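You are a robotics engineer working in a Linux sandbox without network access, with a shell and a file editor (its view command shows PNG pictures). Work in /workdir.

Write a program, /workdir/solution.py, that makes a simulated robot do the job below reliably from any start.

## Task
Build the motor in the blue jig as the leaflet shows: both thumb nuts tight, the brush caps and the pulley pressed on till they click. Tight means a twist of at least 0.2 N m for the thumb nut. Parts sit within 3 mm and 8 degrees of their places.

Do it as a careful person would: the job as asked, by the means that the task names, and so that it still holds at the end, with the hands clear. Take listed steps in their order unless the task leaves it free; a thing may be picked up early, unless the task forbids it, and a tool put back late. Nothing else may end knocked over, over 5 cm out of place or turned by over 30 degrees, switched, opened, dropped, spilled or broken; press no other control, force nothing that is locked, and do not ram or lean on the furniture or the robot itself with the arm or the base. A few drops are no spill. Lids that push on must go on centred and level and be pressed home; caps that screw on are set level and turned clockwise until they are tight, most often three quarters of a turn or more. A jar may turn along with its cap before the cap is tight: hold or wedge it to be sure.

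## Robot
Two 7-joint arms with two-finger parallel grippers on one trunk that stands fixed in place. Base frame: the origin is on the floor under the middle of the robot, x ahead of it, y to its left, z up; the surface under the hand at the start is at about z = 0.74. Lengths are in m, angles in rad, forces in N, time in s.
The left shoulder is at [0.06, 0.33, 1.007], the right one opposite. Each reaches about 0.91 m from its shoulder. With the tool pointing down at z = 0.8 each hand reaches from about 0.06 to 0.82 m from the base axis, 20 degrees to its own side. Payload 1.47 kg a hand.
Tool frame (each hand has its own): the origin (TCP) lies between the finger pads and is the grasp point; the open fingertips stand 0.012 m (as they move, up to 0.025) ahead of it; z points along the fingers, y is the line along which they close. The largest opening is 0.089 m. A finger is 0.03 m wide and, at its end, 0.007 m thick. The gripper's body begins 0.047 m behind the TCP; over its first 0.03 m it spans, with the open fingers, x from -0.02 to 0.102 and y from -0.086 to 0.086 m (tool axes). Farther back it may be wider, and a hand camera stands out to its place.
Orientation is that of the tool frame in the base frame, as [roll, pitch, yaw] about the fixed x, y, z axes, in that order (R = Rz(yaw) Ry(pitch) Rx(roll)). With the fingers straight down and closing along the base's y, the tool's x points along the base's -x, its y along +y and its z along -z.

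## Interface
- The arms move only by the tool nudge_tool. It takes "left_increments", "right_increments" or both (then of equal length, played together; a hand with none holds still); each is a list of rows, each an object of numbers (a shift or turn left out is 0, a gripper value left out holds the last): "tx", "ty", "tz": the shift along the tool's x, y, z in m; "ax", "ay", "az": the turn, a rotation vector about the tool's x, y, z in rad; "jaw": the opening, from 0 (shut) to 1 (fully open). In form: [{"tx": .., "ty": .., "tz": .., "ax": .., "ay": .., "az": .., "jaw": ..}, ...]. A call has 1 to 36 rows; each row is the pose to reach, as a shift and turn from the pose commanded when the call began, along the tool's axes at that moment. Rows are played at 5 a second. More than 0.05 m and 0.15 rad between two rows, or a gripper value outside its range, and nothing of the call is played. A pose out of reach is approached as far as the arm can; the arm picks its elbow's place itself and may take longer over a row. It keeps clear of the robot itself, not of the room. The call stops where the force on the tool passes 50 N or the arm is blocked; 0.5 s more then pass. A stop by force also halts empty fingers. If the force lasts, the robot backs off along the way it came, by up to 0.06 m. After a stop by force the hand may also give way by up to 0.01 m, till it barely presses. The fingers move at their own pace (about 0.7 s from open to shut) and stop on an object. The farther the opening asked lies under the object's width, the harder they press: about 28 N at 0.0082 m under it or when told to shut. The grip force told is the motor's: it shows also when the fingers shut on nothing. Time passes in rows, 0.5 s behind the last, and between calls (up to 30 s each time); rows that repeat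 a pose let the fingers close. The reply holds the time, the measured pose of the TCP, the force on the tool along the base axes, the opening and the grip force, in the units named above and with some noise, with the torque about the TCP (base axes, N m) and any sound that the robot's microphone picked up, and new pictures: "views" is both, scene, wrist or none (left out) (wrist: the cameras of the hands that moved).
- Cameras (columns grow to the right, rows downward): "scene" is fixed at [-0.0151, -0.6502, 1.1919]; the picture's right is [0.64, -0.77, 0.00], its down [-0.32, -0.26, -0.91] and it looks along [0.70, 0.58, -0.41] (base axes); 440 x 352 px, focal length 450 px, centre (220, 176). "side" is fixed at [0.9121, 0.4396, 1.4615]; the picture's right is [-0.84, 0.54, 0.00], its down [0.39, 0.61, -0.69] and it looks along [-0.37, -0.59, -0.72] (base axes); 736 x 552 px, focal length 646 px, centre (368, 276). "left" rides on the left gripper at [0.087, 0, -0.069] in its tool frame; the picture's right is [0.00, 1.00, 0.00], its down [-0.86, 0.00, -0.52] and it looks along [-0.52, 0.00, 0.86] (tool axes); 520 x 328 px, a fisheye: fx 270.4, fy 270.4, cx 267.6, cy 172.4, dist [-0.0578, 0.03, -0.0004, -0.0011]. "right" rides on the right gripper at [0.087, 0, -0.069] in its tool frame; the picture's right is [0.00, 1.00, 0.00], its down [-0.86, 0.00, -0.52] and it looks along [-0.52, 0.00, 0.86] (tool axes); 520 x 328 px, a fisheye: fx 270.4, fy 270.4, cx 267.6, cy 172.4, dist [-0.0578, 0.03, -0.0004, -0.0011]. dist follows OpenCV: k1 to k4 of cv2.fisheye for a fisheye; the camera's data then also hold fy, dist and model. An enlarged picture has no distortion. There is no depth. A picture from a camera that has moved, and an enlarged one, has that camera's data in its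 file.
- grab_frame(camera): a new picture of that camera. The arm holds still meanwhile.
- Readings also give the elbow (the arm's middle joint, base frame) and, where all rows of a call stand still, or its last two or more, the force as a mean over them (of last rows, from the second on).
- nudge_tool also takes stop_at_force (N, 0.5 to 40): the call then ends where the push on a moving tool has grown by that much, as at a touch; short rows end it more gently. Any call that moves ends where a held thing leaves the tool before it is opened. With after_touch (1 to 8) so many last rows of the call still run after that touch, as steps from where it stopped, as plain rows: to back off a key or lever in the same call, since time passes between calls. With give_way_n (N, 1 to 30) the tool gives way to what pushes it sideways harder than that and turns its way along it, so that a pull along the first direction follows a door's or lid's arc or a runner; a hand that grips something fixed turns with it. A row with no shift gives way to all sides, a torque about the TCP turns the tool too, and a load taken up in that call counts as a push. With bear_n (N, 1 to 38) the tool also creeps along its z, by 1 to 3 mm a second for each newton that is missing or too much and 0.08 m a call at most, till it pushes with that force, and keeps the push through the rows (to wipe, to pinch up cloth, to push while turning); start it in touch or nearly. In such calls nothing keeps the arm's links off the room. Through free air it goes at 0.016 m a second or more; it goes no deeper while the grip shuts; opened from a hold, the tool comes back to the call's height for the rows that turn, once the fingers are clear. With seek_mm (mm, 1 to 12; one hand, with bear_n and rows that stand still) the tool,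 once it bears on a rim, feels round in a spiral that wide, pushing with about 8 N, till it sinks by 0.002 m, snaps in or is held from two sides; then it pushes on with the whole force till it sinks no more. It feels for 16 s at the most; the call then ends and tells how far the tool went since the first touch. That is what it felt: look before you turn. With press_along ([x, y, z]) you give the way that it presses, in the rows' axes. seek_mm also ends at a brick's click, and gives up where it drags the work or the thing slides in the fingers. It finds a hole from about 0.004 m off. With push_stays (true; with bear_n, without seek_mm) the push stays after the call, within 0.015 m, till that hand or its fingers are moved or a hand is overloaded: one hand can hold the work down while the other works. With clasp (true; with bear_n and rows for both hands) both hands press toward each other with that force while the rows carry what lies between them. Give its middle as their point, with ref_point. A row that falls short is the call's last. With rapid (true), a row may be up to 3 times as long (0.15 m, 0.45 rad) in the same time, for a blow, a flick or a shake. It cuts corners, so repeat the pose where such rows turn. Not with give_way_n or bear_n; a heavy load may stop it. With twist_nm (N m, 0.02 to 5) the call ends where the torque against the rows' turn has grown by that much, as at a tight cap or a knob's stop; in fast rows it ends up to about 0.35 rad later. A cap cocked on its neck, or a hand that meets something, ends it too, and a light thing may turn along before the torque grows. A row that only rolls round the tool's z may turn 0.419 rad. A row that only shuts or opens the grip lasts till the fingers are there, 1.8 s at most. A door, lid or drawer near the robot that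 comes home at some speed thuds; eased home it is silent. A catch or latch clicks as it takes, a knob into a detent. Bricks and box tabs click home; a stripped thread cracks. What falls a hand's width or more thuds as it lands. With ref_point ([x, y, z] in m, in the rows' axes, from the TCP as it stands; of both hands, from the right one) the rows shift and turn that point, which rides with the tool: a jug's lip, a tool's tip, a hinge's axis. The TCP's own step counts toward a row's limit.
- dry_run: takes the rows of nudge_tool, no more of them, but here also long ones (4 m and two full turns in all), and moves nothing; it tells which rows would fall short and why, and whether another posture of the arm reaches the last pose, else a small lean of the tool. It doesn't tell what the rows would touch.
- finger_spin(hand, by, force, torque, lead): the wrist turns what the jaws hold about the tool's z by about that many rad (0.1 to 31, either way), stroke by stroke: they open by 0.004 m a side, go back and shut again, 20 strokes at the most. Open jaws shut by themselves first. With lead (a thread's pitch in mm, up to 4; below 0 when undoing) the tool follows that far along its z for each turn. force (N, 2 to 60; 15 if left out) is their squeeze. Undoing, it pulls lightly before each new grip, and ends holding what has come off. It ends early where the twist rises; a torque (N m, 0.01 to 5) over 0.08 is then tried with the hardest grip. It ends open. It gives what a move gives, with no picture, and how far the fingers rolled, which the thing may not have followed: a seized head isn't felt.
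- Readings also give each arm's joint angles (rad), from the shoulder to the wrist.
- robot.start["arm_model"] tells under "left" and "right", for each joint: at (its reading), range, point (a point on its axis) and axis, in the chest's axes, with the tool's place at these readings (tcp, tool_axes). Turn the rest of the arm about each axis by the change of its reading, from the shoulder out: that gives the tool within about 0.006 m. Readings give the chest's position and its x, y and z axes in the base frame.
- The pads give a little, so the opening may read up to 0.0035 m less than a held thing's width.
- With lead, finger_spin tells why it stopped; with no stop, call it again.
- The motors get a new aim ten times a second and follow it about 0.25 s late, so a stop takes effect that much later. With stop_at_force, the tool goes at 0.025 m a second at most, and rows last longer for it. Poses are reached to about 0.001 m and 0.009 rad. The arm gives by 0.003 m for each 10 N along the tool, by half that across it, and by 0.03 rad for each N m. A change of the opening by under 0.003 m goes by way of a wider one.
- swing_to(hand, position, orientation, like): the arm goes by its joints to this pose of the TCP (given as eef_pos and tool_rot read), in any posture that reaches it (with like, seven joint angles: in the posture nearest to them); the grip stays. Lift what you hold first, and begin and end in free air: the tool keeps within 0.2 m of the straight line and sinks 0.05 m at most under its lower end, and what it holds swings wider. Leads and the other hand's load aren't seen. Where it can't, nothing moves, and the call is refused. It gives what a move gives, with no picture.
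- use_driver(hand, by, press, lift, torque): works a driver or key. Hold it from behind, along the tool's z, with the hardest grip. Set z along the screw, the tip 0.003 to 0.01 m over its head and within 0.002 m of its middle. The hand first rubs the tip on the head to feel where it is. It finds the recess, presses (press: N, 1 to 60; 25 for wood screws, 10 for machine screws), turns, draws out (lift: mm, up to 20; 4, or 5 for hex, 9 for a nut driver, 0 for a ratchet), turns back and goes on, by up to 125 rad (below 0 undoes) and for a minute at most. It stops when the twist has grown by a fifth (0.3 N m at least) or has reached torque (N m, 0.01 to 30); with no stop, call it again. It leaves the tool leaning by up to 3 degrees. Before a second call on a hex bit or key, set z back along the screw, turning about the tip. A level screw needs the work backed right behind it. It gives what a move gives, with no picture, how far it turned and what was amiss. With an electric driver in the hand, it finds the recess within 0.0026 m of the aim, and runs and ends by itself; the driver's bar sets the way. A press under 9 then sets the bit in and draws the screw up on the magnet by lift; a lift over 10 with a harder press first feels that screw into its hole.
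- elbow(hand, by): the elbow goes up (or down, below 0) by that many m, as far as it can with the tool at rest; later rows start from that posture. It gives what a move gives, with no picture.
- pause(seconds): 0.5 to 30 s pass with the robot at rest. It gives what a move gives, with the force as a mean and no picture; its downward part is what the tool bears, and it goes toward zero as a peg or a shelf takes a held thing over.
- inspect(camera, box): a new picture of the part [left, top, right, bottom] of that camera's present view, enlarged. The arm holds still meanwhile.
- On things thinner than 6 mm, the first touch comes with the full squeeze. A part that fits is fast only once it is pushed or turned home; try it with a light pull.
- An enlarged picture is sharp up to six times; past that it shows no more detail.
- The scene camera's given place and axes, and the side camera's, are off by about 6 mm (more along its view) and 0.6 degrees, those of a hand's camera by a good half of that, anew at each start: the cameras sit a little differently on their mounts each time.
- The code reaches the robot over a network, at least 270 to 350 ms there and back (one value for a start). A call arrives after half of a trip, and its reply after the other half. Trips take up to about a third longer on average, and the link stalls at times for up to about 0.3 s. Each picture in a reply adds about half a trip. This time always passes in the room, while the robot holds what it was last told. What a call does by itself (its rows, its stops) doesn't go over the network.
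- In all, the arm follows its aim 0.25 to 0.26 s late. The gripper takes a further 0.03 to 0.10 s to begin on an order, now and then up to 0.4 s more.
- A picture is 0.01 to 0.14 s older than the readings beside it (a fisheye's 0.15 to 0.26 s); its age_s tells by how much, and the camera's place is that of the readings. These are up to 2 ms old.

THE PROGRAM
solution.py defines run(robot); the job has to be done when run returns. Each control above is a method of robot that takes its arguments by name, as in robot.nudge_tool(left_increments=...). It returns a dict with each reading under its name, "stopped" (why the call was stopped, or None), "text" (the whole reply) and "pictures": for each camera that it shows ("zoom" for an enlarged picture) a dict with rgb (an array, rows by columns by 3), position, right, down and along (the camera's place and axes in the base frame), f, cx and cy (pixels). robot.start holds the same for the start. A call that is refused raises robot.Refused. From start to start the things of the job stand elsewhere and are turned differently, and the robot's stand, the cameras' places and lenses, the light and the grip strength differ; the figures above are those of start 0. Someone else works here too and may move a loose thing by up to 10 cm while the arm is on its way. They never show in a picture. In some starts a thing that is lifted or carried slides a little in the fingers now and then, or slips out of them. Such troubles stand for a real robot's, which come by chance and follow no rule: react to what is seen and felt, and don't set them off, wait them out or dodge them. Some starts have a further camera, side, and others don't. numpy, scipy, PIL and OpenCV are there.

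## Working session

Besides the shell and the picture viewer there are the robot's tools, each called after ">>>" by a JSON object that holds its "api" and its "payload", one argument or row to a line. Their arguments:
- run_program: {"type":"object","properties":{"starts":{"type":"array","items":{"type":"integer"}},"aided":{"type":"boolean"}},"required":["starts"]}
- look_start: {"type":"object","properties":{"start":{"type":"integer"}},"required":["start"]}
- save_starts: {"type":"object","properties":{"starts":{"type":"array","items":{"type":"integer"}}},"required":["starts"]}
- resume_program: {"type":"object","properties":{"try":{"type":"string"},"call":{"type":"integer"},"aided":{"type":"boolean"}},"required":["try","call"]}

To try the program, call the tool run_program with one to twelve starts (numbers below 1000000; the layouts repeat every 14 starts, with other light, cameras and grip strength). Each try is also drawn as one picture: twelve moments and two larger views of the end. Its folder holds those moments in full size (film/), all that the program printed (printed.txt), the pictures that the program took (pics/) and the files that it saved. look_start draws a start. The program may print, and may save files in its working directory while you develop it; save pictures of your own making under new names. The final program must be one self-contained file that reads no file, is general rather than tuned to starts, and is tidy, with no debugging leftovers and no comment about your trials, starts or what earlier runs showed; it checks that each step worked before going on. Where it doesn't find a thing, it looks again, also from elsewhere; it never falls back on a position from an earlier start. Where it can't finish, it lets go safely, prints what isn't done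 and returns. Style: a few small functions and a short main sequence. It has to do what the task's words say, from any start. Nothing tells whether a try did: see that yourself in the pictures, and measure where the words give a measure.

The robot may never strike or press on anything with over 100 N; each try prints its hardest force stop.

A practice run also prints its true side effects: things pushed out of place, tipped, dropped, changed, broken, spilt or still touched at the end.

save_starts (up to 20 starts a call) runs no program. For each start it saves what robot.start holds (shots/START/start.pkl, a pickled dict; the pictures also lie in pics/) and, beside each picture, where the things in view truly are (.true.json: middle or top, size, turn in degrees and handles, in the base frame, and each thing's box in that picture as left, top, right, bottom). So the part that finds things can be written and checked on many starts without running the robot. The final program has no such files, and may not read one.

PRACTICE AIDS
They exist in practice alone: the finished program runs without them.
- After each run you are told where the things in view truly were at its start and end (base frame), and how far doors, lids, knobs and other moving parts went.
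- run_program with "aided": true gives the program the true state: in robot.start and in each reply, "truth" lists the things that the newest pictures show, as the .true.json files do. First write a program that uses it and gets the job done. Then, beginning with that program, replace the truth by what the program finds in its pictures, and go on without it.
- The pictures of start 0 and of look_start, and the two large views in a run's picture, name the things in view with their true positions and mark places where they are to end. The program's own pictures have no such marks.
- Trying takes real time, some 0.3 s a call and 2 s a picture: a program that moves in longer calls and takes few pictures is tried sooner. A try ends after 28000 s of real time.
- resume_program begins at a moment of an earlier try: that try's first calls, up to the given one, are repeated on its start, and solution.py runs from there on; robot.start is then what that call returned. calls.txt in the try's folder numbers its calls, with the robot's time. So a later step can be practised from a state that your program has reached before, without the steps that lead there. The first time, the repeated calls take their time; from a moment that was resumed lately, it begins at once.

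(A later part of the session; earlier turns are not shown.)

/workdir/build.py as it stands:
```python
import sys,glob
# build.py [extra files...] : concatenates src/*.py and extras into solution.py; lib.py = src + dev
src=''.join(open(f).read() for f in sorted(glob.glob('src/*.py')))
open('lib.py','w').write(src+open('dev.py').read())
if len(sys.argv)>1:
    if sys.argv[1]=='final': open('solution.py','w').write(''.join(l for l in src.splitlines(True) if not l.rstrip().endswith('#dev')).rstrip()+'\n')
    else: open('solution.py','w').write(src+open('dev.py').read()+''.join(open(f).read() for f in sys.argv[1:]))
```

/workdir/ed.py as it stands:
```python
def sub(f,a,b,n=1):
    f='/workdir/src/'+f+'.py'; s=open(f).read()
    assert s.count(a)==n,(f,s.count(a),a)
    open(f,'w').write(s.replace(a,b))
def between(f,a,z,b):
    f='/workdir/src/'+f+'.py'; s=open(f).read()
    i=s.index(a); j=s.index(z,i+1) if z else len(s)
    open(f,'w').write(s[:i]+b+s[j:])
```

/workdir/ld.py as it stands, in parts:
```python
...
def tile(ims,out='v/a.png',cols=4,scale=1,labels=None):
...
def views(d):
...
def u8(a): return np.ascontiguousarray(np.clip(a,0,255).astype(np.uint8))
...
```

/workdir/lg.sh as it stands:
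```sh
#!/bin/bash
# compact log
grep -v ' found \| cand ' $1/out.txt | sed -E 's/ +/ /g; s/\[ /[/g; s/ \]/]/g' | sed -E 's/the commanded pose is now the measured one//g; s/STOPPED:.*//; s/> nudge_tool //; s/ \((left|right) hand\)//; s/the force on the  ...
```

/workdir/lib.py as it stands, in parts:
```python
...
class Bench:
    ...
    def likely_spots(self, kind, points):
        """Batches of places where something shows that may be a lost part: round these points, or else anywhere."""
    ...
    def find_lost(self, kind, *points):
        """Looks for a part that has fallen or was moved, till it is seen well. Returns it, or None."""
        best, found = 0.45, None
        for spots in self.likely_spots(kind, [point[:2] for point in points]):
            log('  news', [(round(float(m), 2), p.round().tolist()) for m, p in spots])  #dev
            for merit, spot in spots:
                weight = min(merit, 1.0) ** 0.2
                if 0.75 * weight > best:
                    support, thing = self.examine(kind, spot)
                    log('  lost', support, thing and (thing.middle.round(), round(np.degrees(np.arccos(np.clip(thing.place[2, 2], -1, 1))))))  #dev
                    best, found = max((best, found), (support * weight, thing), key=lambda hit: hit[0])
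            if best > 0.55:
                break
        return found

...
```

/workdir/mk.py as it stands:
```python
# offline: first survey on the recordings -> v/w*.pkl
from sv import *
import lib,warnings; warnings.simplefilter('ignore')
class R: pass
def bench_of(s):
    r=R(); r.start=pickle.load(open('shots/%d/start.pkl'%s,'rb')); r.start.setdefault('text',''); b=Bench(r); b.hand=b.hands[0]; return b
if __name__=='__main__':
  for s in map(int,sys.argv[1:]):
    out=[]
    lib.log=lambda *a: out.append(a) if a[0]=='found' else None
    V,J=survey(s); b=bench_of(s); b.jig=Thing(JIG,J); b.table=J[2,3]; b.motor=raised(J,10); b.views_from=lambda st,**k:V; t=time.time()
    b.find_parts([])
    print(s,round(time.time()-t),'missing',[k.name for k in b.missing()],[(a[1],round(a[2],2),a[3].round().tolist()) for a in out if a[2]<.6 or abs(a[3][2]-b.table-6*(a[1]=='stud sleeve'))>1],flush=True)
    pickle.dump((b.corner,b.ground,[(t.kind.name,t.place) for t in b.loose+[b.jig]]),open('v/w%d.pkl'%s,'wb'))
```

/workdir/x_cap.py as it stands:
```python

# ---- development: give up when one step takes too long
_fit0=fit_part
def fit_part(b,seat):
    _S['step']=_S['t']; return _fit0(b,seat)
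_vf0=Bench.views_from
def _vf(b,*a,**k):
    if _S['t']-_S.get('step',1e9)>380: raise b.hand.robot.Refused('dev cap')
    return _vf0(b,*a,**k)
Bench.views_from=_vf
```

```bash
cd /workdir && f(){ grep -v " lean \| cand " runs/$1/out.txt | grep -A$3 -B$4 " v$2\] .*news" | cut -c1-150; echo; }; f 021_start51 89 1 0; f 021_start55 108 1 0; f 031_start77 95 3 1; f 031_start80 61 10 3; f 021_start51 191 1 8; python3 -c "
from ld import *
V=views('runs/021_start51');U=views('runs/031_start80');W=views('runs/031_start77')
tile([u8(V[i].rgb) for i in (190,191)]+[u8(U[i].rgb) for i in (53,57,68,72)]+[u8(W[i].rgb) for i in (94,98)],cols=4,scale=0.6)
"
```

```text
[498 c224 v89]   news [(1.46, [564.0, 206.0, 748.0])]
[516 c232 v93]   lost 0.86 (array([565., 226., 746.]), 90)

[673 c284 v108]   news [(1.17, [440.0, 291.0, 748.0])]
[691 c292 v112]   lost 0.86 (array([432., 309., 746.]), 90)

[643 c248 v91]   seen 0.4 0.01 [ 2.6 -1.6  1.7  0.7 -0.4 -0. ]
[663 c256 v95]   news [(0.4, [645.0, 53.0, 748.0])]
[688 c265 v99]   lost 0.0 None
[715 c273 v103]   news [(2.36, [670.0, 69.0, 748.0])]
[733 c281 v107]   lost 0.92 (array([671.,  71., 752.]), 82)

[266 c129 v49] TROUBLE the field ring slipped out of the fingers
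[289 c138 v53]   news [(0.67, [565.0, 94.0, 748.0])]
[307 c146 v57]   lost 0.58 (array([564.,  94., 769.]), 90)
[345 c155 v61]   news []
[406 c196 v81]   news [(0.56, [566.0, 100.0, 748.0])]
[426 c204 v85]   lost 0.58 (array([564.,  94., 769.]), 90)
[483 c226 v95]   news [(0.55, [566.0, 95.0, 748.0])]
[506 c235 v99]   lost 0.58 (array([564.,  94., 770.]), 89)
[579 c273 v117]   news [(0.45, [566.0, 95.0, 748.0])]
[602 c282 v121]   lost 0.59 (array([564.,  93., 769.]), 90)
[602 c282 v121] STEP field ring left 6.41 grip [ -6.28  38.27 -50.     0.  ] from [578.  71. 770. -94.  85.  27.] to [520. -51. 740.   0.   0. -45.] r
[620 c284 v122]   sight 0.69 [-0.02  0.19  0.79  0.16  0.01  0.  ]
[624 c285 v122]   at [ 0.11 -0.94 -0.49 -0.36  0.07 -0.13]
[626 c287 v123]   held 57.6 0.53 [ 0.47 -0.21  0.2   0.23  0.12  0.19]

[1237 c498 v185]    > nudge_tool ['stopped in row 5 (left hand): the torque grew by the amount asked; the commanded pose is now the measured one'] STO
[1237 c498 v185]   stroke 0.24 40.35 28.0 -0.09 [-0.8  0.6 -0.9] [ 1.28  1.43 -2.01]
[1238 c499 v185] STEP thumb nut right 4.15 grip [-7.   30.85  0.    0.  ] from [ 751. -262.  740.    0.    0.    0.] to [563.  50. 855.   0.   0.  31.
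[1248 c502 v186]   sight 0.79 [0.72 0.88 0.   0.   0.   0.  ]
[1251 c503 v186]   at [ 0.3  -0.31  0.31 -0.03  0.   -0.11]
[1253 c505 v187]   held 25.6 0.89 [-0.15  0.11  0.12 -0.04 -0.15 -0.06]
[1257 c507 v187]    > nudge_tool ['stopped in row 8 (right hand): the held thing left the tool; the commanded pose is now the measured one'] STOPPED:s
[1259 c508 v187] TROUBLE the thumb nut slipped out of the fingers
[1279 c516 v191]   news [(2.07, [755.0, -320.0, 748.0])]
[1297 c524 v195]   lost 0.0 None
```

View /workdir/v/a.png

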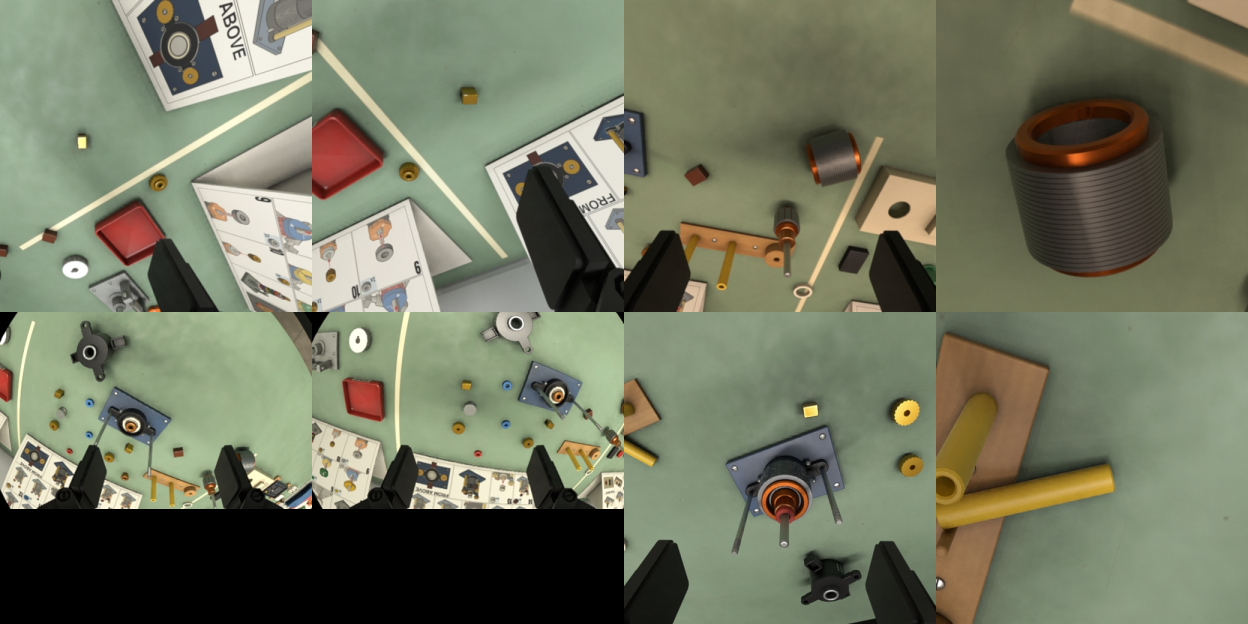

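```bash
cd /workdir && python3 - <<'EOF'
from ed import *
sub('g_bench','for spots in self.likely_spots(kind, [point[:2] for point in points]):','for looks, spots in enumerate(self.likely_spots(kind, [point[:2] for point in points])):')
sub('g_bench','if best > 0.55:','if found and best > 0.55 - 0.025 * looks:')
EOF
python3 build.py x_cap.py; OMP_NUM_THREADS=1 timeout 500 python3 mock.py 7 2>&1 | tail -1 | cut -c1-200; cp -r src src_032
```

```text
7 cpu 36 t 786 calls 262 pics 101 rmature STOP l 2.8 l80; FIND; rmature l 8.1 l70;  sleeve l 5.4 l10;  sleeve l 5.1 l10; rtridge STOP r 3.6 l-0; ush cap r 6.1 l-0; ush cap r 8.3 l10 set()
```

>>> {"api": "run_program", "payload": {
  "starts": [71,78,83,84,85,86,87,88,89,90,91,92]
}}

```text
start 71: the program ran to its end; ended at 1437 s after 515 calls; force stops 0; side effects: none; picture: runs/032_start71/film.png
truly, at the start (base frame, m): studded end bell middle [0.428, 0.032, 0.8], turned 12.0 degrees; bronze bush middle [0.569, 0.092, 0.749], turned 42.0 degrees; bronze bush middle [0.716, 0.007, 0.749], turned -77.0 degrees; oil ring middle [0.748, -0.166, 0.744], turned 29.0 degrees; oil ring middle [0.407, 0.191, 0.744], turned 176.0 degrees; field ring middle [0.554, 0.164, 0.766], turned -122.0 degrees; armature middle [0.536, -0.048, 0.809], turned 121.0 degrees; stud sleeve middle [0.699, 0.147, 0.785], turned -90.0 degrees; stud sleeve middle [0.699, 0.089, 0.785], turned -90.0 degrees; thrust collar middle [0.685, -0.147, 0.744], turned -108.0 degrees; top end bell middle [0.46, -0.232, 0.764], turned -61.0 degrees; thick washer middle [0.357, -0.341, 0.744], turned -86.0 degrees; brush cartridge middle [0.643, -0.241, 0.75], turned 17.0 degrees; thick washer middle [0.428, -0.037, 0.744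], turned -156.0 degrees; brush cartridge middle [0.613, 0.075, 0.75], turned 123.0 degrees; thumb nut middle [0.598, -0.33, 0.747], turned 65.0 degrees
truly, at the end (base frame, m): studded end bell middle [0.564, -0.044, 0.81], turned 90.0 degrees; bronze bush middle [0.564, -0.043, 0.767], turned 1.0 degrees; bronze bush middle [0.565, -0.043, 0.856], turned -114.0 degrees; oil ring middle [0.564, -0.044, 0.851], turned 8.0 degrees; oil ring middle [0.564, -0.043, 0.764], turned 177.0 degrees; field ring middle [0.564, -0.043, 0.788], turned 179.0 degrees; armature middle [0.564, -0.043, 0.819], turned 123.0 degrees; stud sleeve middle [0.565, -0.09, 0.799], turned -120.0 degrees; stud sleeve middle [0.563, 0.003, 0.799], turned -103.0 degrees; thrust collar middle [0.564, -0.043, 0.836], turned -91.0 degrees; top end bell middle [0.564, -0.043, 0.832], turned 90.0 degrees; thick washer middle [0.563, 0.002, 0.851], turned -57.0 degrees; brush cartridge middle [0.606, -0.043, 0.83], turned 90.0 degrees; thick washer middle [0.564, -0.09, 0.851], turned -172.0 degrees; brush cartridge middle [0.523, -0.043, 0.83], turned 90.0 degrees; thumb nut middle [0.564, 0.002, 0.862], turned 124.0 degrees
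Looking again, as the oil ring is not where it was.
The motor is built.

start 78: the program ran to its end; ended at 1071 s after 451 calls; force stops 0; side effects: none; picture: runs/032_start78/film.png
truly, at the start (base frame, m): studded end bell middle [0.535, 0.014, 0.8], turned -128.0 degrees; bronze bush middle [0.672, -0.186, 0.749], turned -171.0 degrees; bronze bush middle [0.425, -0.097, 0.749], turned -19.0 degrees; oil ring middle [0.371, 0.05, 0.744], turned 133.0 degrees; oil ring middle [0.758, 0.17, 0.744], turned -160.0 degrees; field ring middle [0.458, 0.13, 0.766], turned -84.0 degrees; armature middle [0.563, 0.162, 0.799], turned -100.0 degrees; stud sleeve middle [0.699, 0.047, 0.785], turned -90.0 degrees; stud sleeve middle [0.699, -0.011, 0.785], turned -90.0 degrees; thrust collar middle [0.537, -0.252, 0.744], turned 103.0 degrees; top end bell middle [0.429, -0.449, 0.764], turned -147.0 degrees; thick washer middle [0.753, -0.47, 0.744], turned -148.0 degrees; brush cartridge middle [0.691, -0.127, 0.75], turned -139.0 degrees; thick washer middle [0.582, -0.44, 0.744], turned -136.0 degrees; brush cartridge middle [0.659, -0.362, 0.75], turned 158.0 degrees; thumb nut middle [0.384, -0.19, 0.747], turned 153.0 degrees
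truly, at the end (base frame, m): studded end bell middle [0.564, -0.145, 0.81], turned -91.0 degrees; bronze bush middle [0.565, -0.145, 0.856], turned 173.0 degrees; bronze bush middle [0.564, -0.145, 0.767], turned 24.0 degrees; oil ring middle [0.564, -0.145, 0.764], turned 147.0 degrees; oil ring middle [0.564, -0.145, 0.851], turned 169.0 degrees; field ring middle [0.564, -0.145, 0.788], turned -55.0 degrees; armature middle [0.564, -0.145, 0.819], turned -145.0 degrees; stud sleeve middle [0.565, -0.099, 0.799], turned -16.0 degrees; stud sleeve middle [0.564, -0.19, 0.799], turned -106.0 degrees; thrust collar middle [0.564, -0.145, 0.836], turned 88.0 degrees; top end bell middle [0.564, -0.145, 0.832], turned -91.0 degrees; thick washer middle [0.565, -0.099, 0.851], turned -119.0 degrees; brush cartridge middle [0.523, -0.144, 0.83], turned -91.0 degrees; thick washer middle [0.564, -0.191, 0.851], turned -107.0 degrees; brush cartridge middle [0.605, -0.146, 0.83], turned 88.0 degrees; thumb nut middle [0.564, -0.191, 0.862], turned 26.0 degrees
The motor is built.

start 83: the program ran to its end; ended at 1097 s after 481 calls; force stops 0; side effects: none; picture: runs/032_start83/film.png
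truly, at the start (base frame, m): studded end bell middle [0.597, 0.143, 0.8], turned 172.0 degrees; bronze bush middle [0.401, -0.039, 0.749], turned -3.0 degrees; bronze bush middle [0.44, 0.047, 0.749], turned -102.0 degrees; oil ring middle [0.762, 0.295, 0.744], turned 73.0 degrees; oil ring middle [0.453, -0.006, 0.744], turned 166.0 degrees; field ring middle [0.484, 0.285, 0.766], turned 40.0 degrees; armature middle [0.75, 0.246, 0.799], turned 143.0 degrees; stud sleeve middle [0.699, 0.197, 0.785], turned -90.0 degrees; stud sleeve middle [0.699, 0.139, 0.785], turned -90.0 degrees; thrust collar middle [0.763, -0.112, 0.744], turned -90.0 degrees; top end bell middle [0.541, -0.172, 0.764], turned -85.0 degrees; thick washer middle [0.593, -0.075, 0.744], turned 143.0 degrees; brush cartridge middle [0.713, -0.113, 0.75], turned 174.0 degrees; thick washer middle [0.661, -0.108, 0.744], turned -78.0 degrees; brush cartridge middle [0.451, -0.27, 0.75], turned -101.0 degrees; thumb nut middle [0.466, -0.075, 0.747], turned -172.0 degrees
truly, at the end (base frame, m): studded end bell middle [0.564, 0.006, 0.81], turned 90.0 degrees; bronze bush middle [0.565, 0.006, 0.856], turned -34.0 degrees; bronze bush middle [0.565, 0.007, 0.767], turned -150.0 degrees; oil ring middle [0.565, 0.005, 0.851], turned 28.0 degrees; oil ring middle [0.564, 0.007, 0.764], turned 151.0 degrees; field ring middle [0.565, 0.007, 0.788], turned -36.0 degrees; armature middle [0.565, 0.006, 0.819], turned 83.0 degrees; stud sleeve middle [0.564, -0.039, 0.799], turned -30.0 degrees; stud sleeve middle [0.564, 0.053, 0.799], turned -29.0 degrees; thrust collar middle [0.565, 0.007, 0.836], turned -5.0 degrees; top end bell middle [0.565, 0.006, 0.832], turned -90.0 degrees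; thick washer middle [0.564, -0.04, 0.851], turned 51.0 degrees; brush cartridge middle [0.524, 0.006, 0.83], turned 90.0 degrees; thick washer middle [0.565, 0.053, 0.851], turned -109.0 degrees; brush cartridge middle [0.606, 0.005, 0.83], turned -90.0 degrees; thumb nut middle [0.564, -0.04, 0.862], turned 34.0 degrees
Looking again, as the oil ring is not where it was.
The motor is built.

start 84: the program ran to its end; ended at 1212 s after 507 calls; force stops 0; side effects: none; picture: runs/032_start84/film.png
truly, at the start (base frame, m): studded end bell middle [0.621, 0.004, 0.8], turned 106.0 degrees; bronze bush middle [0.52, 0.153, 0.749], turned 7.0 degrees; bronze bush middle [0.482, 0.066, 0.749], turned 126.0 degrees; oil ring middle [0.417, 0.17, 0.744], turned -154.0 degrees; oil ring middle [0.751, 0.118, 0.744], turned -72.0 degrees; field ring middle [0.665, 0.172, 0.766], turned -85.0 degrees; armature middle [0.877, 0.114, 0.799], turned -122.0 degrees; stud sleeve middle [0.699, 0.047, 0.785], turned -90.0 degrees; stud sleeve middle [0.699, -0.011, 0.785], turned -90.0 degrees; thrust collar middle [0.465, -0.168, 0.744], turned -73.0 degrees; top end bell middle [0.577, -0.287, 0.764], turned -77.0 degrees; thick washer middle [0.583, -0.42, 0.744], turned -113.0 degrees; brush cartridge middle [0.502, -0.191, 0.75], turned 106.0 degrees; thick washer middle [0.488, -0.072, 0.744], turned 15.0 degrees; brush cartridge middle [0.758, -0.275, 0.75], turned -170.0 degrees; thumb nut middle [0.714, -0.386, 0.747], turned 18.0 degrees
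truly, at the end (base frame, m): studded end bell middle [0.564, -0.144, 0.81], turned 90.0 degrees; bronze bush middle [0.564, -0.144, 0.856], turned -25.0 degrees; bronze bush middle [0.564, -0.144, 0.767], turned 165.0 degrees; oil ring middle [0.564, -0.143, 0.764], turned -154.0 degrees; oil ring middle [0.564, -0.144, 0.851], turned -61.0 degrees; field ring middle [0.564, -0.144, 0.788], turned -145.0 degrees; armature middle [0.563, -0.144, 0.819], turned -106.0 degrees; stud sleeve middle [0.564, -0.098, 0.799], turned -16.0 degrees; stud sleeve middle [0.564, -0.19, 0.799], turned -104.0 degrees; thrust collar middle [0.564, -0.144, 0.836], turned -24.0 degrees; top end bell middle [0.564, -0.144, 0.832], turned 89.0 degrees; thick washer middle [0.564, -0.19, 0.851], turned -84.0 degrees; brush cartridge middle [0.605, -0.145, 0.83], turned 90.0 degrees; thick washer middle [0.565, -0.098, 0.851], turned -91.0 degrees; brush cartridge middle [0.523, -0.143, 0.83], turned -91.0 degrees; thumb nut middle [0.564, -0.098, 0.862], turned 114.0 degrees
Looking again, as the bronze bush slipped out of the fingers.
Looking again, as the oil ring slipped out of the fingers.
The motor is built.

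start 85: the program ran to its end; ended at 1229 s after 529 calls; force stops 0; side effects: none; picture: runs/032_start85/film.png
truly, at the start (base frame, m): studded end bell middle [0.428, 0.032, 0.8], turned 12.0 degrees; bronze bush middle [0.569, 0.092, 0.749], turned 42.0 degrees; bronze bush middle [0.716, 0.007, 0.749], turned -77.0 degrees; oil ring middle [0.748, -0.166, 0.744], turned 29.0 degrees; oil ring middle [0.407, 0.191, 0.744], turned 176.0 degrees; field ring middle [0.554, 0.164, 0.766], turned -122.0 degrees; armature middle [0.536, -0.048, 0.809], turned 121.0 degrees; stud sleeve middle [0.699, 0.147, 0.785], turned -90.0 degrees; stud sleeve middle [0.699, 0.089, 0.785], turned -90.0 degrees; thrust collar middle [0.685, -0.147, 0.744], turned -108.0 degrees; top end bell middle [0.46, -0.232, 0.764], turned -61.0 degrees; thick washer middle [0.357, -0.341, 0.744], turned -86.0 degrees; brush cartridge middle [0.643, -0.241, 0.75], turned 17.0 degrees; thick washer middle [0.428, -0.037, 0.744], turned -156.0 degrees; brush cartridge middle [0.613, 0.075, 0.75], turned 123.0 degrees; thumb nut middle [0.598, -0.33, 0.747], turned 65.0 degrees
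truly, at the end (base frame, m): studded end bell middle [0.564, -0.044, 0.81], turned 90.0 degrees; bronze bush middle [0.565, -0.044, 0.767], turned -2.0 degrees; bronze bush middle [0.565, -0.044, 0.856], turned -113.0 degrees; oil ring middle [0.565, -0.044, 0.851], turned 14.0 degrees; oil ring middle [0.564, -0.043, 0.764], turned 130.0 degrees; field ring middle [0.565, -0.044, 0.788], turned 179.0 degrees; armature middle [0.565, -0.044, 0.819], turned 123.0 degrees; stud sleeve middle [0.565, -0.09, 0.799], turned -149.0 degrees; stud sleeve middle [0.564, 0.003, 0.799], turned -108.0 degrees; thrust collar middle [0.565, -0.044, 0.836], turned -91.0 degrees; top end bell middle [0.565, -0.044, 0.832], turned 90.0 degrees; thick washer middle [0.565, 0.002, 0.851], turned -51.0 degrees; brush cartridge middle [0.606, -0.044, 0.83], turned 91.0 degrees; thick washer middle [0.565, -0.09, 0.851], turned -169.0 degrees; brush cartridge middle [0.523, -0.044, 0.83], turned 90.0 degrees; thumb nut middle [0.564, 0.002, 0.862], turned 135.0 degrees
Looking again, as the thick washer slipped out of the fingers.
Looking again, as the thumb nut slipped out of the fingers.
The motor is built.

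start 86: the program ran to its end; ended at 1039 s after 421 calls; force stops 0; side effects: none; picture: runs/032_start86/film.png
truly, at the start (base frame, m): studded end bell middle [0.425, 0.087, 0.8], turned 112.0 degrees; bronze bush middle [0.517, -0.183, 0.749], turned -121.0 degrees; bronze bush middle [0.688, -0.231, 0.749], turned 60.0 degrees; oil ring middle [0.54, 0.018, 0.744], turned -86.0 degrees; oil ring middle [0.78, 0.217, 0.744], turned 147.0 degrees; field ring middle [0.59, 0.09, 0.766], turned 5.0 degrees; armature middle [0.75, -0.008, 0.799], turned 77.0 degrees; stud sleeve middle [0.699, 0.097, 0.785], turned -90.0 degrees; stud sleeve middle [0.699, 0.039, 0.785], turned -90.0 degrees; thrust collar middle [0.619, -0.205, 0.744], turned -49.0 degrees; top end bell middle [0.443, -0.061, 0.764], turned 77.0 degrees; thick washer middle [0.671, -0.061, 0.744], turned -29.0 degrees; brush cartridge middle [0.552, -0.306, 0.75], turned 82.0 degrees; thick washer middle [0.427, -0.398, 0.744], turned -154.0 degrees; brush cartridge middle [0.443, -0.2, 0.75], turned 8.0 degrees; thumb nut middle [0.764, -0.336, 0.747], turned -64.0 degrees
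truly, at the end (base frame, m): studded end bell middle [0.565, -0.095, 0.81], turned 90.0 degrees; bronze bush middle [0.565, -0.096, 0.767], turned -62.0 degrees; bronze bush middle [0.74, 0.291, 0.749], turned -86.0 degrees; oil ring middle [0.565, -0.096, 0.764], turned -100.0 degrees; oil ring middle [0.564, -0.095, 0.851], turned 117.0 degrees; field ring middle [0.565, -0.095, 0.788], turned -39.0 degrees; armature middle [0.565, -0.095, 0.819], turned 121.0 degrees; stud sleeve middle [0.565, -0.141, 0.799], turned -120.0 degrees; stud sleeve middle [0.565, -0.05, 0.799], turned -90.0 degrees; thrust collar middle [0.565, -0.095, 0.836], turned -63.0 degrees; top end bell middle [0.564, -0.096, 0.832], turned 90.0 degrees; thick washer middle [0.671, -0.061, 0.744], turned -29.0 degrees; brush cartridge middle [0.552, -0.306, 0.75], turned 82.0 degrees; thick washer middle [0.427, -0.398, 0.744], turned -154.0 degrees; brush cartridge middle [0.443, -0.2, 0.75], turned 8.0 degrees; thumb nut middle [0.764, -0.336, 0.747], turned -64.0 degrees
Looking again, as the bronze bush slipped out of the fingers.
Looking again, as the bronze bush slipped out of the fingers.
Looking again, as the bronze bush slipped out of the fingers.
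Not done: dev cap; still to be fitted: bronze bush, thick washer, thick washer, thumb nut, thumb nut, brush cartridge, brush cartridge, brush cap, brush cap, pulley.

start 87: the program ran to its end; ended at 1018 s after 445 calls; force stops 0; side effects: none; picture: runs/032_start87/film.png
truly, at the start (base frame, m): studded end bell middle [0.422, 0.095, 0.8], turned 25.0 degrees; bronze bush middle [0.516, 0.117, 0.749], turned -18.0 degrees; bronze bush middle [0.533, 0.065, 0.749], turned -71.0 degrees; oil ring middle [0.756, 0.272, 0.744], turned -1.0 degrees; oil ring middle [0.781, 0.176, 0.744], turned -141.0 degrees; field ring middle [0.635, 0.17, 0.766], turned 98.0 degrees; armature middle [0.392, -0.029, 0.799], turned 136.0 degrees; stud sleeve middle [0.699, 0.147, 0.785], turned -90.0 degrees; stud sleeve middle [0.699, 0.089, 0.785], turned -90.0 degrees; thrust collar middle [0.596, 0.031, 0.744], turned -123.0 degrees; top end bell middle [0.453, -0.214, 0.764], turned -159.0 degrees; thick washer middle [0.64, -0.178, 0.744], turned 34.0 degrees; brush cartridge middle [0.468, -0.026, 0.75], turned 97.0 degrees; thick washer middle [0.732, -0.221, 0.744], turned -5.0 degrees; brush cartridge middle [0.502, -0.038, 0.75], turned -157.0 degrees; thumb nut middle [0.57, -0.28, 0.747], turned -149.0 degrees
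truly, at the end (base frame, m): studded end bell middle [0.564, -0.045, 0.81], turned 90.0 degrees; bronze bush middle [0.564, -0.045, 0.767], turned -63.0 degrees; bronze bush middle [0.565, -0.045, 0.856], turned -87.0 degrees; oil ring middle [0.564, -0.045, 0.764], turned -90.0 degrees; oil ring middle [0.564, -0.045, 0.851], turned -157.0 degrees; field ring middle [0.565, -0.045, 0.788], turned 23.0 degrees; armature middle [0.564, -0.045, 0.819], turned 138.0 degrees; stud sleeve middle [0.564, -0.091, 0.799], turned -120.0 degrees; stud sleeve middle [0.564, 0.001, 0.799], turned 164.0 degrees; thrust collar middle [0.564, -0.045, 0.836], turned -109.0 degrees; top end bell middle [0.565, -0.045, 0.832], turned -90.0 degrees; thick washer middle [0.564, -0.092, 0.851], turned 47.0 degrees; brush cartridge middle [0.524, -0.045, 0.83], turned 89.0 degrees; thick washer middle [0.565, 0.001, 0.851], turned -110.0 degrees; brush cartridge middle [0.605, -0.045, 0.83], turned 89.0 degrees; thumb nut middle [0.564, -0.091, 0.862], turned 144.0 degrees
The motor is built.

start 88: the program ran to its end; ended at 1046 s after 456 calls; force stops 0; side effects: none; picture: runs/032_start88/film.png
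truly, at the start (base frame, m): studded end bell middle [0.394, 0.241, 0.8], turned -91.0 degrees; bronze bush middle [0.342, 0.013, 0.749], turned -88.0 degrees; bronze bush middle [0.68, 0.032, 0.749], turned 100.0 degrees; oil ring middle [0.398, -0.003, 0.744], turned 53.0 degrees; oil ring middle [0.597, 0.253, 0.744], turned -65.0 degrees; field ring middle [0.555, 0.134, 0.766], turned -93.0 degrees; armature middle [0.701, 0.341, 0.799], turned -63.0 degrees; stud sleeve middle [0.699, 0.197, 0.785], turned -90.0 degrees; stud sleeve middle [0.699, 0.139, 0.785], turned -90.0 degrees; thrust collar middle [0.524, 0.292, 0.744], turned -15.0 degrees; top end bell middle [0.543, -0.171, 0.764], turned -56.0 degrees; thick washer middle [0.442, -0.333, 0.744], turned 176.0 degrees; brush cartridge middle [0.664, -0.231, 0.75], turned -50.0 degrees; thick washer middle [0.771, -0.289, 0.744], turned 51.0 degrees; brush cartridge middle [0.489, -0.003, 0.75], turned -4.0 degrees; thumb nut middle [0.485, 0.215, 0.747], turned 65.0 degrees
truly, at the end (base frame, m): studded end bell middle [0.564, 0.004, 0.81], turned -90.0 degrees; bronze bush middle [0.565, 0.004, 0.767], turned -118.0 degrees; bronze bush middle [0.565, 0.004, 0.856], turned 85.0 degrees; oil ring middle [0.565, 0.004, 0.764], turned 38.0 degrees; oil ring middle [0.564, 0.003, 0.851], turned -81.0 degrees; field ring middle [0.565, 0.004, 0.788], turned -153.0 degrees; armature middle [0.564, 0.004, 0.819], turned -108.0 degrees; stud sleeve middle [0.565, -0.043, 0.799], turned -120.0 degrees; stud sleeve middle [0.564, 0.05, 0.799], turned -120.0 degrees; thrust collar middle [0.564, 0.004, 0.836], turned -44.0 degrees; top end bell middle [0.565, 0.003, 0.832], turned 90.0 degrees;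 thick washer middle [0.565, -0.042, 0.851], turned -154.0 degrees; brush cartridge middle [0.606, 0.003, 0.83], turned -90.0 degrees; thick washer middle [0.565, 0.05, 0.851], turned 95.0 degrees; brush cartridge middle [0.524, 0.003, 0.83], turned -90.0 degrees; thumb nut middle [0.565, -0.042, 0.862], turned -55.0 degrees
The motor is built.

start 89: the program ran to its end; ended at 1616 s after 636 calls; force stops 2, the hardest at 50 N; side effects: none; picture: runs/032_start89/film.png
truly, at the start (base frame, m): studded end bell middle [0.381, 0.237, 0.8], turned 161.0 degrees; bronze bush middle [0.422, 0.057, 0.749], turned 12.0 degrees; bronze bush middle [0.714, 0.121, 0.749], turned -15.0 degrees; oil ring middle [0.555, 0.239, 0.744], turned -101.0 degrees; oil ring middle [0.625, 0.17, 0.744], turned -94.0 degrees; field ring middle [0.337, 0.131, 0.766], turned 53.0 degrees; armature middle [0.58, 0.044, 0.809], turned -115.0 degrees; stud sleeve middle [0.699, 0.247, 0.785], turned -90.0 degrees; stud sleeve middle [0.699, 0.189, 0.785], turned -90.0 degrees; thrust collar middle [0.647, 0.012, 0.744], turned -136.0 degrees; top end bell middle [0.429, -0.099, 0.764], turned -87.0 degrees; thick washer middle [0.69, 0.006, 0.744], turned -178.0 degrees; brush cartridge middle [0.496, -0.259, 0.75], turned -79.0 degrees; thick washer middle [0.594, -0.164, 0.744], turned 163.0 degrees; brush cartridge middle [0.622, -0.053, 0.75], turned -33.0 degrees; thumb nut middle [0.751, -0.055, 0.747], turned -50.0 degrees
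truly, at the end (base frame, m): studded end bell middle [0.564, 0.056, 0.81], turned -91.0 degrees; bronze bush middle [0.565, 0.056, 0.767], turned -33.0 degrees; bronze bush middle [0.565, 0.056, 0.856], turned 28.0 degrees; oil ring middle [0.564, 0.056, 0.764], turned -146.0 degrees; oil ring middle [0.565, 0.055, 0.851], turned -83.0 degrees; field ring middle [0.565, 0.056, 0.788], turned 6.0 degrees; armature middle [0.565, 0.056, 0.819], turned -124.0 degrees; stud sleeve middle [0.564, 0.01, 0.799], turned 165.0 degrees; stud sleeve middle [0.564, 0.102, 0.799], turned -121.0 degrees; thrust collar middle [0.565, 0.057, 0.836], turned -135.0 degrees; top end bell middle [0.565, 0.056, 0.832], turned -91.0 degrees; thick washer middle [0.565, 0.102, 0.851], turned 179.0 degrees; brush cartridge middle [0.524, 0.056, 0.83], turned 90.0 degrees; thick washer middle [0.563, 0.01, 0.851], turned 177.0 degrees; brush cartridge middle [0.606, 0.055, 0.83], turned 90.0 degrees; thumb nut middle [0.565, 0.102, 0.862], turned -1.0 degrees
Looking again, as the top end bell is not where it was.
Looking again, as the oil ring does not go in.
Looking again, as the left hand was stopped in row 10 (left hand): the force on the tool passed its limit at 50 N (the readings are from after the stop); the commanded pose is now the measured one.
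Looking again, as the left hand was stopped in row 10 (left hand): the force on the tool passed its limit at 50 N (the readings are from after the stop); the commanded pose is now the measured one.
Looking again, as the brush cartridge slipped out of the fingers.
The motor is built.

start 90: the program ran to its end; ended at 1430 s after 571 calls; force stops 0; side effects: none; picture: runs/032_start90/film.png
truly, at the start (base frame, m): studded end bell middle [0.371, 0.205, 0.8], turned -97.0 degrees; bronze bush middle [0.609, 0.307, 0.749], turned -171.0 degrees; bronze bush middle [0.823, 0.259, 0.749], turned 100.0 degrees; oil ring middle [0.799, 0.363, 0.744], turned -127.0 degrees; oil ring middle [0.662, 0.083, 0.744], turned -12.0 degrees; field ring middle [0.406, 0.088, 0.766], turned -106.0 degrees; armature middle [0.605, 0.184, 0.799], turned -101.0 degrees; stud sleeve middle [0.699, 0.247, 0.785], turned -90.0 degrees; stud sleeve middle [0.699, 0.189, 0.785], turned -90.0 degrees; thrust collar middle [0.589, 0.359, 0.744], turned 108.0 degrees; top end bell middle [0.447, -0.035, 0.764], turned 67.0 degrees; thick washer middle [0.576, -0.176, 0.744], turned 109.0 degrees; brush cartridge middle [0.623, -0.145, 0.75], turned -132.0 degrees; thick washer middle [0.56, -0.129, 0.744], turned 158.0 degrees; brush cartridge middle [0.629, -0.179, 0.75], turned 84.0 degrees; thumb nut middle [0.57, -0.068, 0.747], turned 164.0 degrees
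truly, at the end (base frame, m): studded end bell middle [0.564, 0.055, 0.81], turned -90.0 degrees; bronze bush middle [0.564, 0.055, 0.767], turned 115.0 degrees; bronze bush middle [0.564, 0.055, 0.856], turned 77.0 degrees; oil ring middle [0.565, 0.055, 0.851], turned -157.0 degrees; oil ring middle [0.564, 0.056, 0.764], turned -56.0 degrees; field ring middle [0.564, 0.056, 0.788], turned -153.0 degrees; armature middle [0.564, 0.055, 0.819], turned -130.0 degrees; stud sleeve middle [0.564, 0.01, 0.799], turned -45.0 degrees; stud sleeve middle [0.564, 0.102, 0.799], turned -149.0 degrees; thrust collar middle [0.564, 0.055, 0.836], turned 79.0 degrees; top end bell middle [0.565, 0.055, 0.832], turned 90.0 degrees; thick washer middle [0.565, 0.101, 0.851], turned 146.0 degrees; brush cartridge middle [0.606, 0.055, 0.83], turned 90.0 degrees; thick washer middle [0.564, 0.009, 0.851], turned 173.0 degrees; brush cartridge middle [0.524, 0.055, 0.83], turned 89.0 degrees; thumb nut middle [0.564, 0.101, 0.862], turned 108.0 degrees
Looking again, as the thick washer slipped out of the fingers.
Looking again, as the thumb nut slipped out of the fingers.
The motor is built.

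start 91: the program ran to its end; ended at 1524 s after 531 calls; force stops 0; side effects: none; picture: runs/032_start91/film.png
truly, at the start (base frame, m): studded end bell middle [0.551, 0.042, 0.8], turned -12.0 degrees; bronze bush middle [0.617, 0.166, 0.749], turned -135.0 degrees; bronze bush middle [0.473, -0.117, 0.749], turned -114.0 degrees; oil ring middle [0.436, 0.065, 0.744], turned 129.0 degrees; oil ring middle [0.549, 0.193, 0.744], turned -24.0 degrees; field ring middle [0.702, -0.103, 0.766], turned -60.0 degrees; armature middle [0.787, 0.227, 0.757], turned 124.0 degrees; stud sleeve middle [0.699, 0.097, 0.785], turned -90.0 degrees; stud sleeve middle [0.699, 0.039, 0.785], turned -90.0 degrees; thrust collar middle [0.758, -0.359, 0.744], turned -45.0 degrees; top end bell middle [0.375, -0.096, 0.764], turned 109.0 degrees; thick washer middle [0.652, -0.384, 0.744], turned -161.0 degrees; brush cartridge middle [0.463, -0.436, 0.75], turned -89.0 degrees; thick washer middle [0.584, -0.336, 0.744], turned -79.0 degrees; brush cartridge middle [0.629, -0.146, 0.75], turned -12.0 degrees; thumb nut middle [0.591, -0.241, 0.747], turned -156.0 degrees
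truly, at the end (base frame, m): studded end bell middle [0.564, -0.095, 0.81], turned -90.0 degrees; bronze bush middle [0.564, -0.095, 0.856], turned -155.0 degrees; bronze bush middle [0.564, -0.095, 0.767], turned -50.0 degrees; oil ring middle [0.564, -0.094, 0.764], turned 143.0 degrees; oil ring middle [0.564, -0.095, 0.851], turned -53.0 degrees; field ring middle [0.564, -0.094, 0.788], turned 3.0 degrees; armature middle [0.564, -0.095, 0.819], turned 127.0 degrees; stud sleeve middle [0.564, -0.14, 0.799], turned -119.0 degrees; stud sleeve middle [0.563, -0.049, 0.799], turned -105.0 degrees; thrust collar middle [0.564, -0.095, 0.836], turned 19.0 degrees; top end bell middle [0.564, -0.095, 0.832], turned 90.0 degrees; thick washer middle [0.564, -0.049, 0.851], turned -102.0 degrees; brush cartridge middle [0.606, -0.096, 0.83], turned -91.0 degrees; thick washer middle [0.564, -0.141, 0.851], turned -65.0 degrees; brush cartridge middle [0.523, -0.095, 0.83], turned -91.0 degrees; thumb nut middle [0.564, -0.049, 0.862], turned -112.0 degrees
The motor is built.

start 92: the program ran to its end; ended at 1023 s after 454 calls; force stops 0; side effects: none; picture: runs/032_start92/film.png
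truly, at the start (base frame, m): studded end bell middle [0.535, 0.014, 0.8], turned -128.0 degrees; bronze bush middle [0.672, -0.186, 0.749], turned -171.0 degrees; bronze bush middle [0.425, -0.097, 0.749], turned -19.0 degrees; oil ring middle [0.371, 0.05, 0.744], turned 133.0 degrees; oil ring middle [0.758, 0.17, 0.744], turned -160.0 degrees; field ring middle [0.458, 0.13, 0.766], turned -84.0 degrees; armature middle [0.563, 0.162, 0.799], turned -100.0 degrees; stud sleeve middle [0.699, 0.047, 0.785], turned -90.0 degrees; stud sleeve middle [0.699, -0.011, 0.785], turned -90.0 degrees; thrust collar middle [0.537, -0.252, 0.744], turned 103.0 degrees; top end bell middle [0.429, -0.449, 0.764], turned -147.0 degrees; thick washer middle [0.753, -0.47, 0.744], turned -148.0 degrees; brush cartridge middle [0.691, -0.127, 0.75], turned -139.0 degrees; thick washer middle [0.582, -0.44, 0.744], turned -136.0 degrees; brush cartridge middle [0.659, -0.362, 0.75], turned 158.0 degrees; thumb nut middle [0.384, -0.19, 0.747], turned 153.0 degrees
truly, at the end (base frame, m): studded end bell middle [0.564, -0.144, 0.81], turned -90.0 degrees; bronze bush middle [0.564, -0.144, 0.856], turned -174.0 degrees; bronze bush middle [0.564, -0.144, 0.767], turned -40.0 degrees; oil ring middle [0.564, -0.144, 0.764], turned 148.0 degrees; oil ring middle [0.563, -0.144, 0.851], turned 170.0 degrees; field ring middle [0.563, -0.144, 0.788], turned -54.0 degrees; armature middle [0.563, -0.144, 0.819], turned -144.0 degrees; stud sleeve middle [0.563, -0.099, 0.799], turned -106.0 degrees; stud sleeve middle [0.564, -0.189, 0.799], turned -104.0 degrees; thrust collar middle [0.563, -0.144, 0.836], turned 89.0 degrees; top end bell middle [0.564, -0.145, 0.832],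 turned -90.0 degrees; thick washer middle [0.563, -0.098, 0.851], turned -119.0 degrees; brush cartridge middle [0.523, -0.144, 0.83], turned 89.0 degrees; thick washer middle [0.564, -0.191, 0.851], turned -107.0 degrees; brush cartridge middle [0.604, -0.145, 0.83], turned 90.0 degrees; thumb nut middle [0.564, -0.19, 0.862], turned 32.0 degrees
Looking again, as the bronze bush is not where it was.
The motor is built.
```

```bash
cd /workdir && bash lg.sh runs/032_start86 | awk '/STEP bronze bush/{n++} n>=2' | grep -v " lean " | cut -c1-170 | tail -48; echo; bash lg.sh runs/032_start89 | grep -v " lean " | grep -B28 -A30 "does not go in" | cut -c1-170
```

```text
[530 c246 v80] TROUBLE the bronze bush slipped out of the fingers
[553 c255 v84] news [(1.93, [677.0, -190.0, 748.0])]
[571 c263 v88] lost 0.88 (array([676., -190., 749.]), 180)
[571 c263 v88] STEP bronze bush right 11.08 grip [13.17 -9.12 60. 180.] from [676. -190. 758. 180. -0. -150.] to [421. -107. 751. 120. -90. 0.] real 730
[596 c265 v89] sight 0.99 [-0.51 -0.25 -0. -0. 0. 0.]
[599 c266 v89] at [-0.11 0.48 0.03 0.03 0.15 0.09]
[601 c268 v90] held 21.6 1.0 [-0.11 -0.16 -0.35 0.19 -0.11 -0.07]
[610 c271 v91] load 0.99 [0. 0.07 -0.59 0.61 0. 0.] slid 1.0 [0.05 0.05 -0.73 0.51 -0.12 1.85]
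[616 c273 v91] down 5.32 [-0.23 -0.05] [-0.8 -1. 2.8]
[639 c284 v95] news [(1.65, [426.0, -117.0, 748.0])]
[657 c292 v99] lost 0.81 (array([426., -116., 751.]), 90)
[657 c292 v99] STEP bronze bush right 7.27 grip [16.87 29.86 30. 0.] from [421. -108. 751. 128. -89. -8.] to [374. -47. 740. 0. 0. -45.] real 856
[672 c294 v100] sight 0.93 [-0. -0.21 -0.34 0.01 0. -0.]
[675 c295 v100] at [0.09 0.16 -0.05 0.04 -0.15 -0.07]
[677 c297 v101] held 21.6 0.97 [0.42 -0.25 -0.37 -0.17 -0.04 0.3]
[687 c300 v102] load 0.98 [0.23 0.11 0. 0. 0. -0.] slid 0.99 [0.21 0.05 0.16 -0.11 0.82 0.]
[691 c302 v102] down -0.44 [0.23 -0.12] [-0.1 -0.1 0.5]
[694 c304 v102] STEP bronze bush right 1.2 grip [0. 36.26 0. 0.] from [374. -47. 740. 0. 0. 45.] to [565. -95. 847. 0. 0. 31.] real 905
[702 c307 v103] sight 0.96 [0.53 0.16 0. 0. 0. 0.]
[704 c308 v103] at [0.07 -0.04 -0.12 -0.09 0.23 0.08]
[706 c310 v104] held 21.8 0.97 [0.15 -0.18 -0.22 0.03 -0.04 0.15]
[711 c312 v104] ['heard: thud', 'row 9: the held thing left the tool; '] 
[712 c313 v104] TROUBLE the bronze bush slipped out of the fingers
[733 c321 v108] news [(1.47, [479.0, -129.0, 748.0])]
[751 c329 v112] lost 0.76 (array([477., -129., 750.]), 72)
[751 c329 v112] STEP bronze bush right 1.88 grip [-21.61 14.65 -90. 0.] from [468. -130. 747. -3. 72. 5.] to [386. -99. 751. -30. 90. 0.] real 1001
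[783 c331 v113] sight 0.94 [0.22 0. 0.68 0.03 0. -0.01]
[786 c332 v113] at [0.81 0.7 -0.32 -0.18 0.01 -0.32]
[788 c334 v114] held 21.7 0.98 [0.53 -0.21 -0.32 0. -0.25 0.27]
[794 c337 v115] load 0.97 [0. 0.02 -0.01 0.06 -0. 0.] slid 0.98 [0.16 0.01 -0.18 0.06 0.01 3.28]
[799 c339 v115] down -0.3 [0.28 0.35] [-0.7 -0.8 4.8]
[825 c350 v119] news [(1.62, [394.0, -95.0, 748.0])]
[843 c358 v123] lost 0.82 (array([393., -95., 751.]), 91)
[843 c358 v123] STEP bronze bush right 9.58 grip [-21.06 26.81 -60. 0.] from [385. -100. 751. 103. 87. 134.] to [486. 33. 740. 0. 0. 0.] real 1108
[862 c360 v124] sight 0.91 [-0.04 -0.46 1.95 -0.55 0.03 -0.01]
[865 c361 v124] at [0.83 -0.04 0.01 0.15 -0.11 -0.12]
[866 c363 v125] held 21.3 0.91 [-0.21 0.15 0.61 1.94 -0.33 -0.13]
[872 c365 v125] ['heard: thud', 'row 15: the held thing left the tool; '] 
[873 c366 v125] TROUBLE the bronze bush slipped out of the fingers
[894 c374 v129] news []
[912 c382 v133] news []
[925 c387 v135] cramped [-2.18 -0.47 2.54 1.55 0.27 1.2 -0.92]
[941 c393 v136] cramped [-2.19 -0.24 2.63 1.83 0.13 1.11 -2.44]
[952 c398 v137] news [(1.93, [691.0, 26.0, 748.0]), (0.23, [675.0, 35.0, 766.0])]
[957 c399 v137] cramped [-2.53 0.17 2.11 2.02 -0.15 1.22 -2.32]
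[991 c412 v141] lost 0.0 None
[1021 c420 v145] lost 0.15 (array([669., 39., 767.]), 91)
[1038 c421 v145] real 1332.77

[573 c242 v87] STEP oil ring left 2.53 grip [0. 26.02 0. 0.] from [624. 171. 740. 0. 0. -15.] to [564. 54. 847. 0. 0. -29.] real 767
[578 c244 v88] sight 0.88 [1.05 -0.07 0. 0. 0. -0.]
[581 c245 v88] at [-0.07 -0.21 0.47 0.15 0. 0.01]
[583 c247 v89] held 34.9 0.89 [-0.41 -0.12 0.37 -0.13 0.05 0.04]
[589 c250 v90] load 0.45 [1.37 0.1 -0. 0. 0. 0.] slid 0.5 [-3.1 -0.26 -2.6 -1.21 -10.94 0.21]
[589 c250 v90] wide 0.95 [0.48 0.08 5.35 0.09 0.1 0.]
[594 c252 v90] ["row 8: F
[594 c252 v90] down 9.45 [0.95 -0.55] [-0.7 -0.3 -0.2]
[612 c253 v90] ['went: [-0.0021, -0.0001, -0.005]'] 
[612 c253 v90] seek 4.15 [3.2 -2. 7.5]
[615 c255 v90] ["row 5: F
[615 c255 v90] down 4.15 [-0.95 -0.45] [0.4 0.7 1.5]
[633 c256 v90] ['went: [0.0031, 0.0008, 0.0]'] 
[633 c256 v90] seek 4.15 [-3.1 3.5 8.8]
[635 c258 v91] load 0.97 [0.03 0.01 0. 0. 0. -0.] slid 0.98 [-0. 0.01 -0.03 0.05 -0.01 0.]
[641 c260 v91] ["row 9: F
[641 c260 v91] down 4.35 [0.18 -0.06] [-0.3 -0.3 1.]
[658 c261 v91] ['went: [0.0025, 0.0004, 0.0]'] 
[658 c261 v91] seek 4.05 [-3.2 4. 7.3]
[661 c263 v92] load 0.96 [0.01 -0. -0. -0. 0. 0.] slid 0.97 [-0.04 0. -0.04 0.06 0.02 -0.]
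[666 c265 v92] ["row 7: F
[666 c265 v92] down 8.75 [0.79 -0.26] [0.1 0.6 -0.1]
[684 c266 v92] ['went: [0.0025, 0.0008, 0.0]'] 
[684 c266 v92] seek 4.25 [-4.3 1. 10.3]
[687 c268 v92] ["row 4: F
[687 c268 v92] down 4.25 [0.79 -0.06] [-0.3 -0.1 1.5]
[704 c269 v92] ['went: [0.0021, 0.0003, 0.0001]'] 
[704 c269 v92] seek 4.35 [-5.4 2.1 10.]
[704 c269 v92] TROUBLE the oil ring does not go in
[708 c271 v93] load 0.97 [-0.01 0.01 -0. 0. 0. -0.] slid 0.97 [-0.07 0. -0.05 -0.01 0.06 0.]
[712 c272 v93] ['row 10: the force on the tool passed its limit at 50 N (the readings are from after the stop); '] 
[712 c272 v93] TROUBLE the left hand was row 10: the force on the tool passed its limit at 50 N (the readings are from after the stop); 
[715 c274 v94] load 0.31 [0.74 -0.94 0. -0. 0. 0.] slid 0.97 [-0.08 -0. 2.77 0.01 0.08 0.]
[718 c275 v94] ['row 10: the force on the tool passed its limit at 50 N (the readings are from after the stop); '] 
[718 c275 v94] TROUBLE the left hand was row 10: the force on the tool passed its limit at 50 N (the readings are from after the stop); 
[722 c277 v95] load 0.97 [-0. -0.02 0. 0. 0. -0.] slid 0.98 [0.1 -0.01 0.1 -0.02 -0.03 -0.]
[727 c279 v95] ["row 4: F
[727 c279 v95] down 7.13 [0.08 1.23] [0. 1.3 0.8]
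[753 c290 v99] news [(1.0, [624.0, 172.0, 744.0])]
[772 c298 v103] lost 0.94 (array([624., 172., 744.]), 0)
[772 c298 v103] STEP oil ring left 2.56 grip [0. 26.02 0. 0.] from [624. 172. 740. -0. 0. -15.] to [564. 54. 847. 0. 0. 1.] real 1499
[789 c300 v104] sight 0.88 [0.74 -0.13 -0. 0. 0. -0.]
[791 c301 v104] at [-0.35 0.58 -0.33 0.09 -0.17 -0.22]
[793 c303 v105] held 34.8 0.93 [0.2 -0.01 -0.23 -0.14 -0.19 -0.14]
[799 c306 v106] load 0.97 [-0.05 0. 0. -0. 0. 0.] slid 0.98 [0.49 0.01 0.62 0.15 0.04 -0.]
[805 c308 v106] down -0.2 [-0.39 -0.83] [-0.9 1. 3.9]
[811 c312 v107] motor 0.79 [-0.99 -1.1 -0.05]
[811 c312 v107] sits 0.71 [-0.6 1.17 0.]
[811 c312 v107] STEP bronze bush left 2.92 grip [0. 36.26 0. 0.] from [714. 121. 740. 0. 0. -45.] to [565. 54. 847. 0. 0. 0.] real 1553
[816 c314 v108] sight 0.99 [1.03 -0.04 0. 0. 0. 0.]
[818 c315 v108] at [-0.81 0.09 0.51 0.21 0. 0.21]
[820 c317 v109] held 21.6 0.99 [0.54 0.01 0.41 -0.24 0.06 0.24]
[827 c320 v110] load 0.95 [-0.03 -0.07 -0. -0. 0. -0.] slid 0.96 [-0.72 -0.03 -0.57 0.09 0.53 0.]
[827 c321 v111] guide shaft 0.93 [0.6 0.15]
[835 c323 v111] down 0.1 [1.05 0.66] [-1. -0.8 3.3]
[841 c327 v112] motor 0.8 [-0.97 -1.29 -0.03]
[841 c327 v112] sits 0.69 [0.45 -0.47 -0.]
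[841 c327 v112] STEP thick washer right 2.61 grip [0. 26.7 0. 0.] from [594. -164. 740. 0. 0. 15.] to [565. 8. 847. 0. 0. 30.] real 1603
[854 c330 v113] sight 0.96 [0.43 0.56 0. 0. 0. 0.]
```

```bash
cd /workdir && python3 -c "
from ld import *
V=views('runs/032_start86')
tile([u8(V[i].rgb) for i in (125,127,134,135,136,137,139,143)],cols=4,scale=0.6)
"
```

```text
(no output)
```

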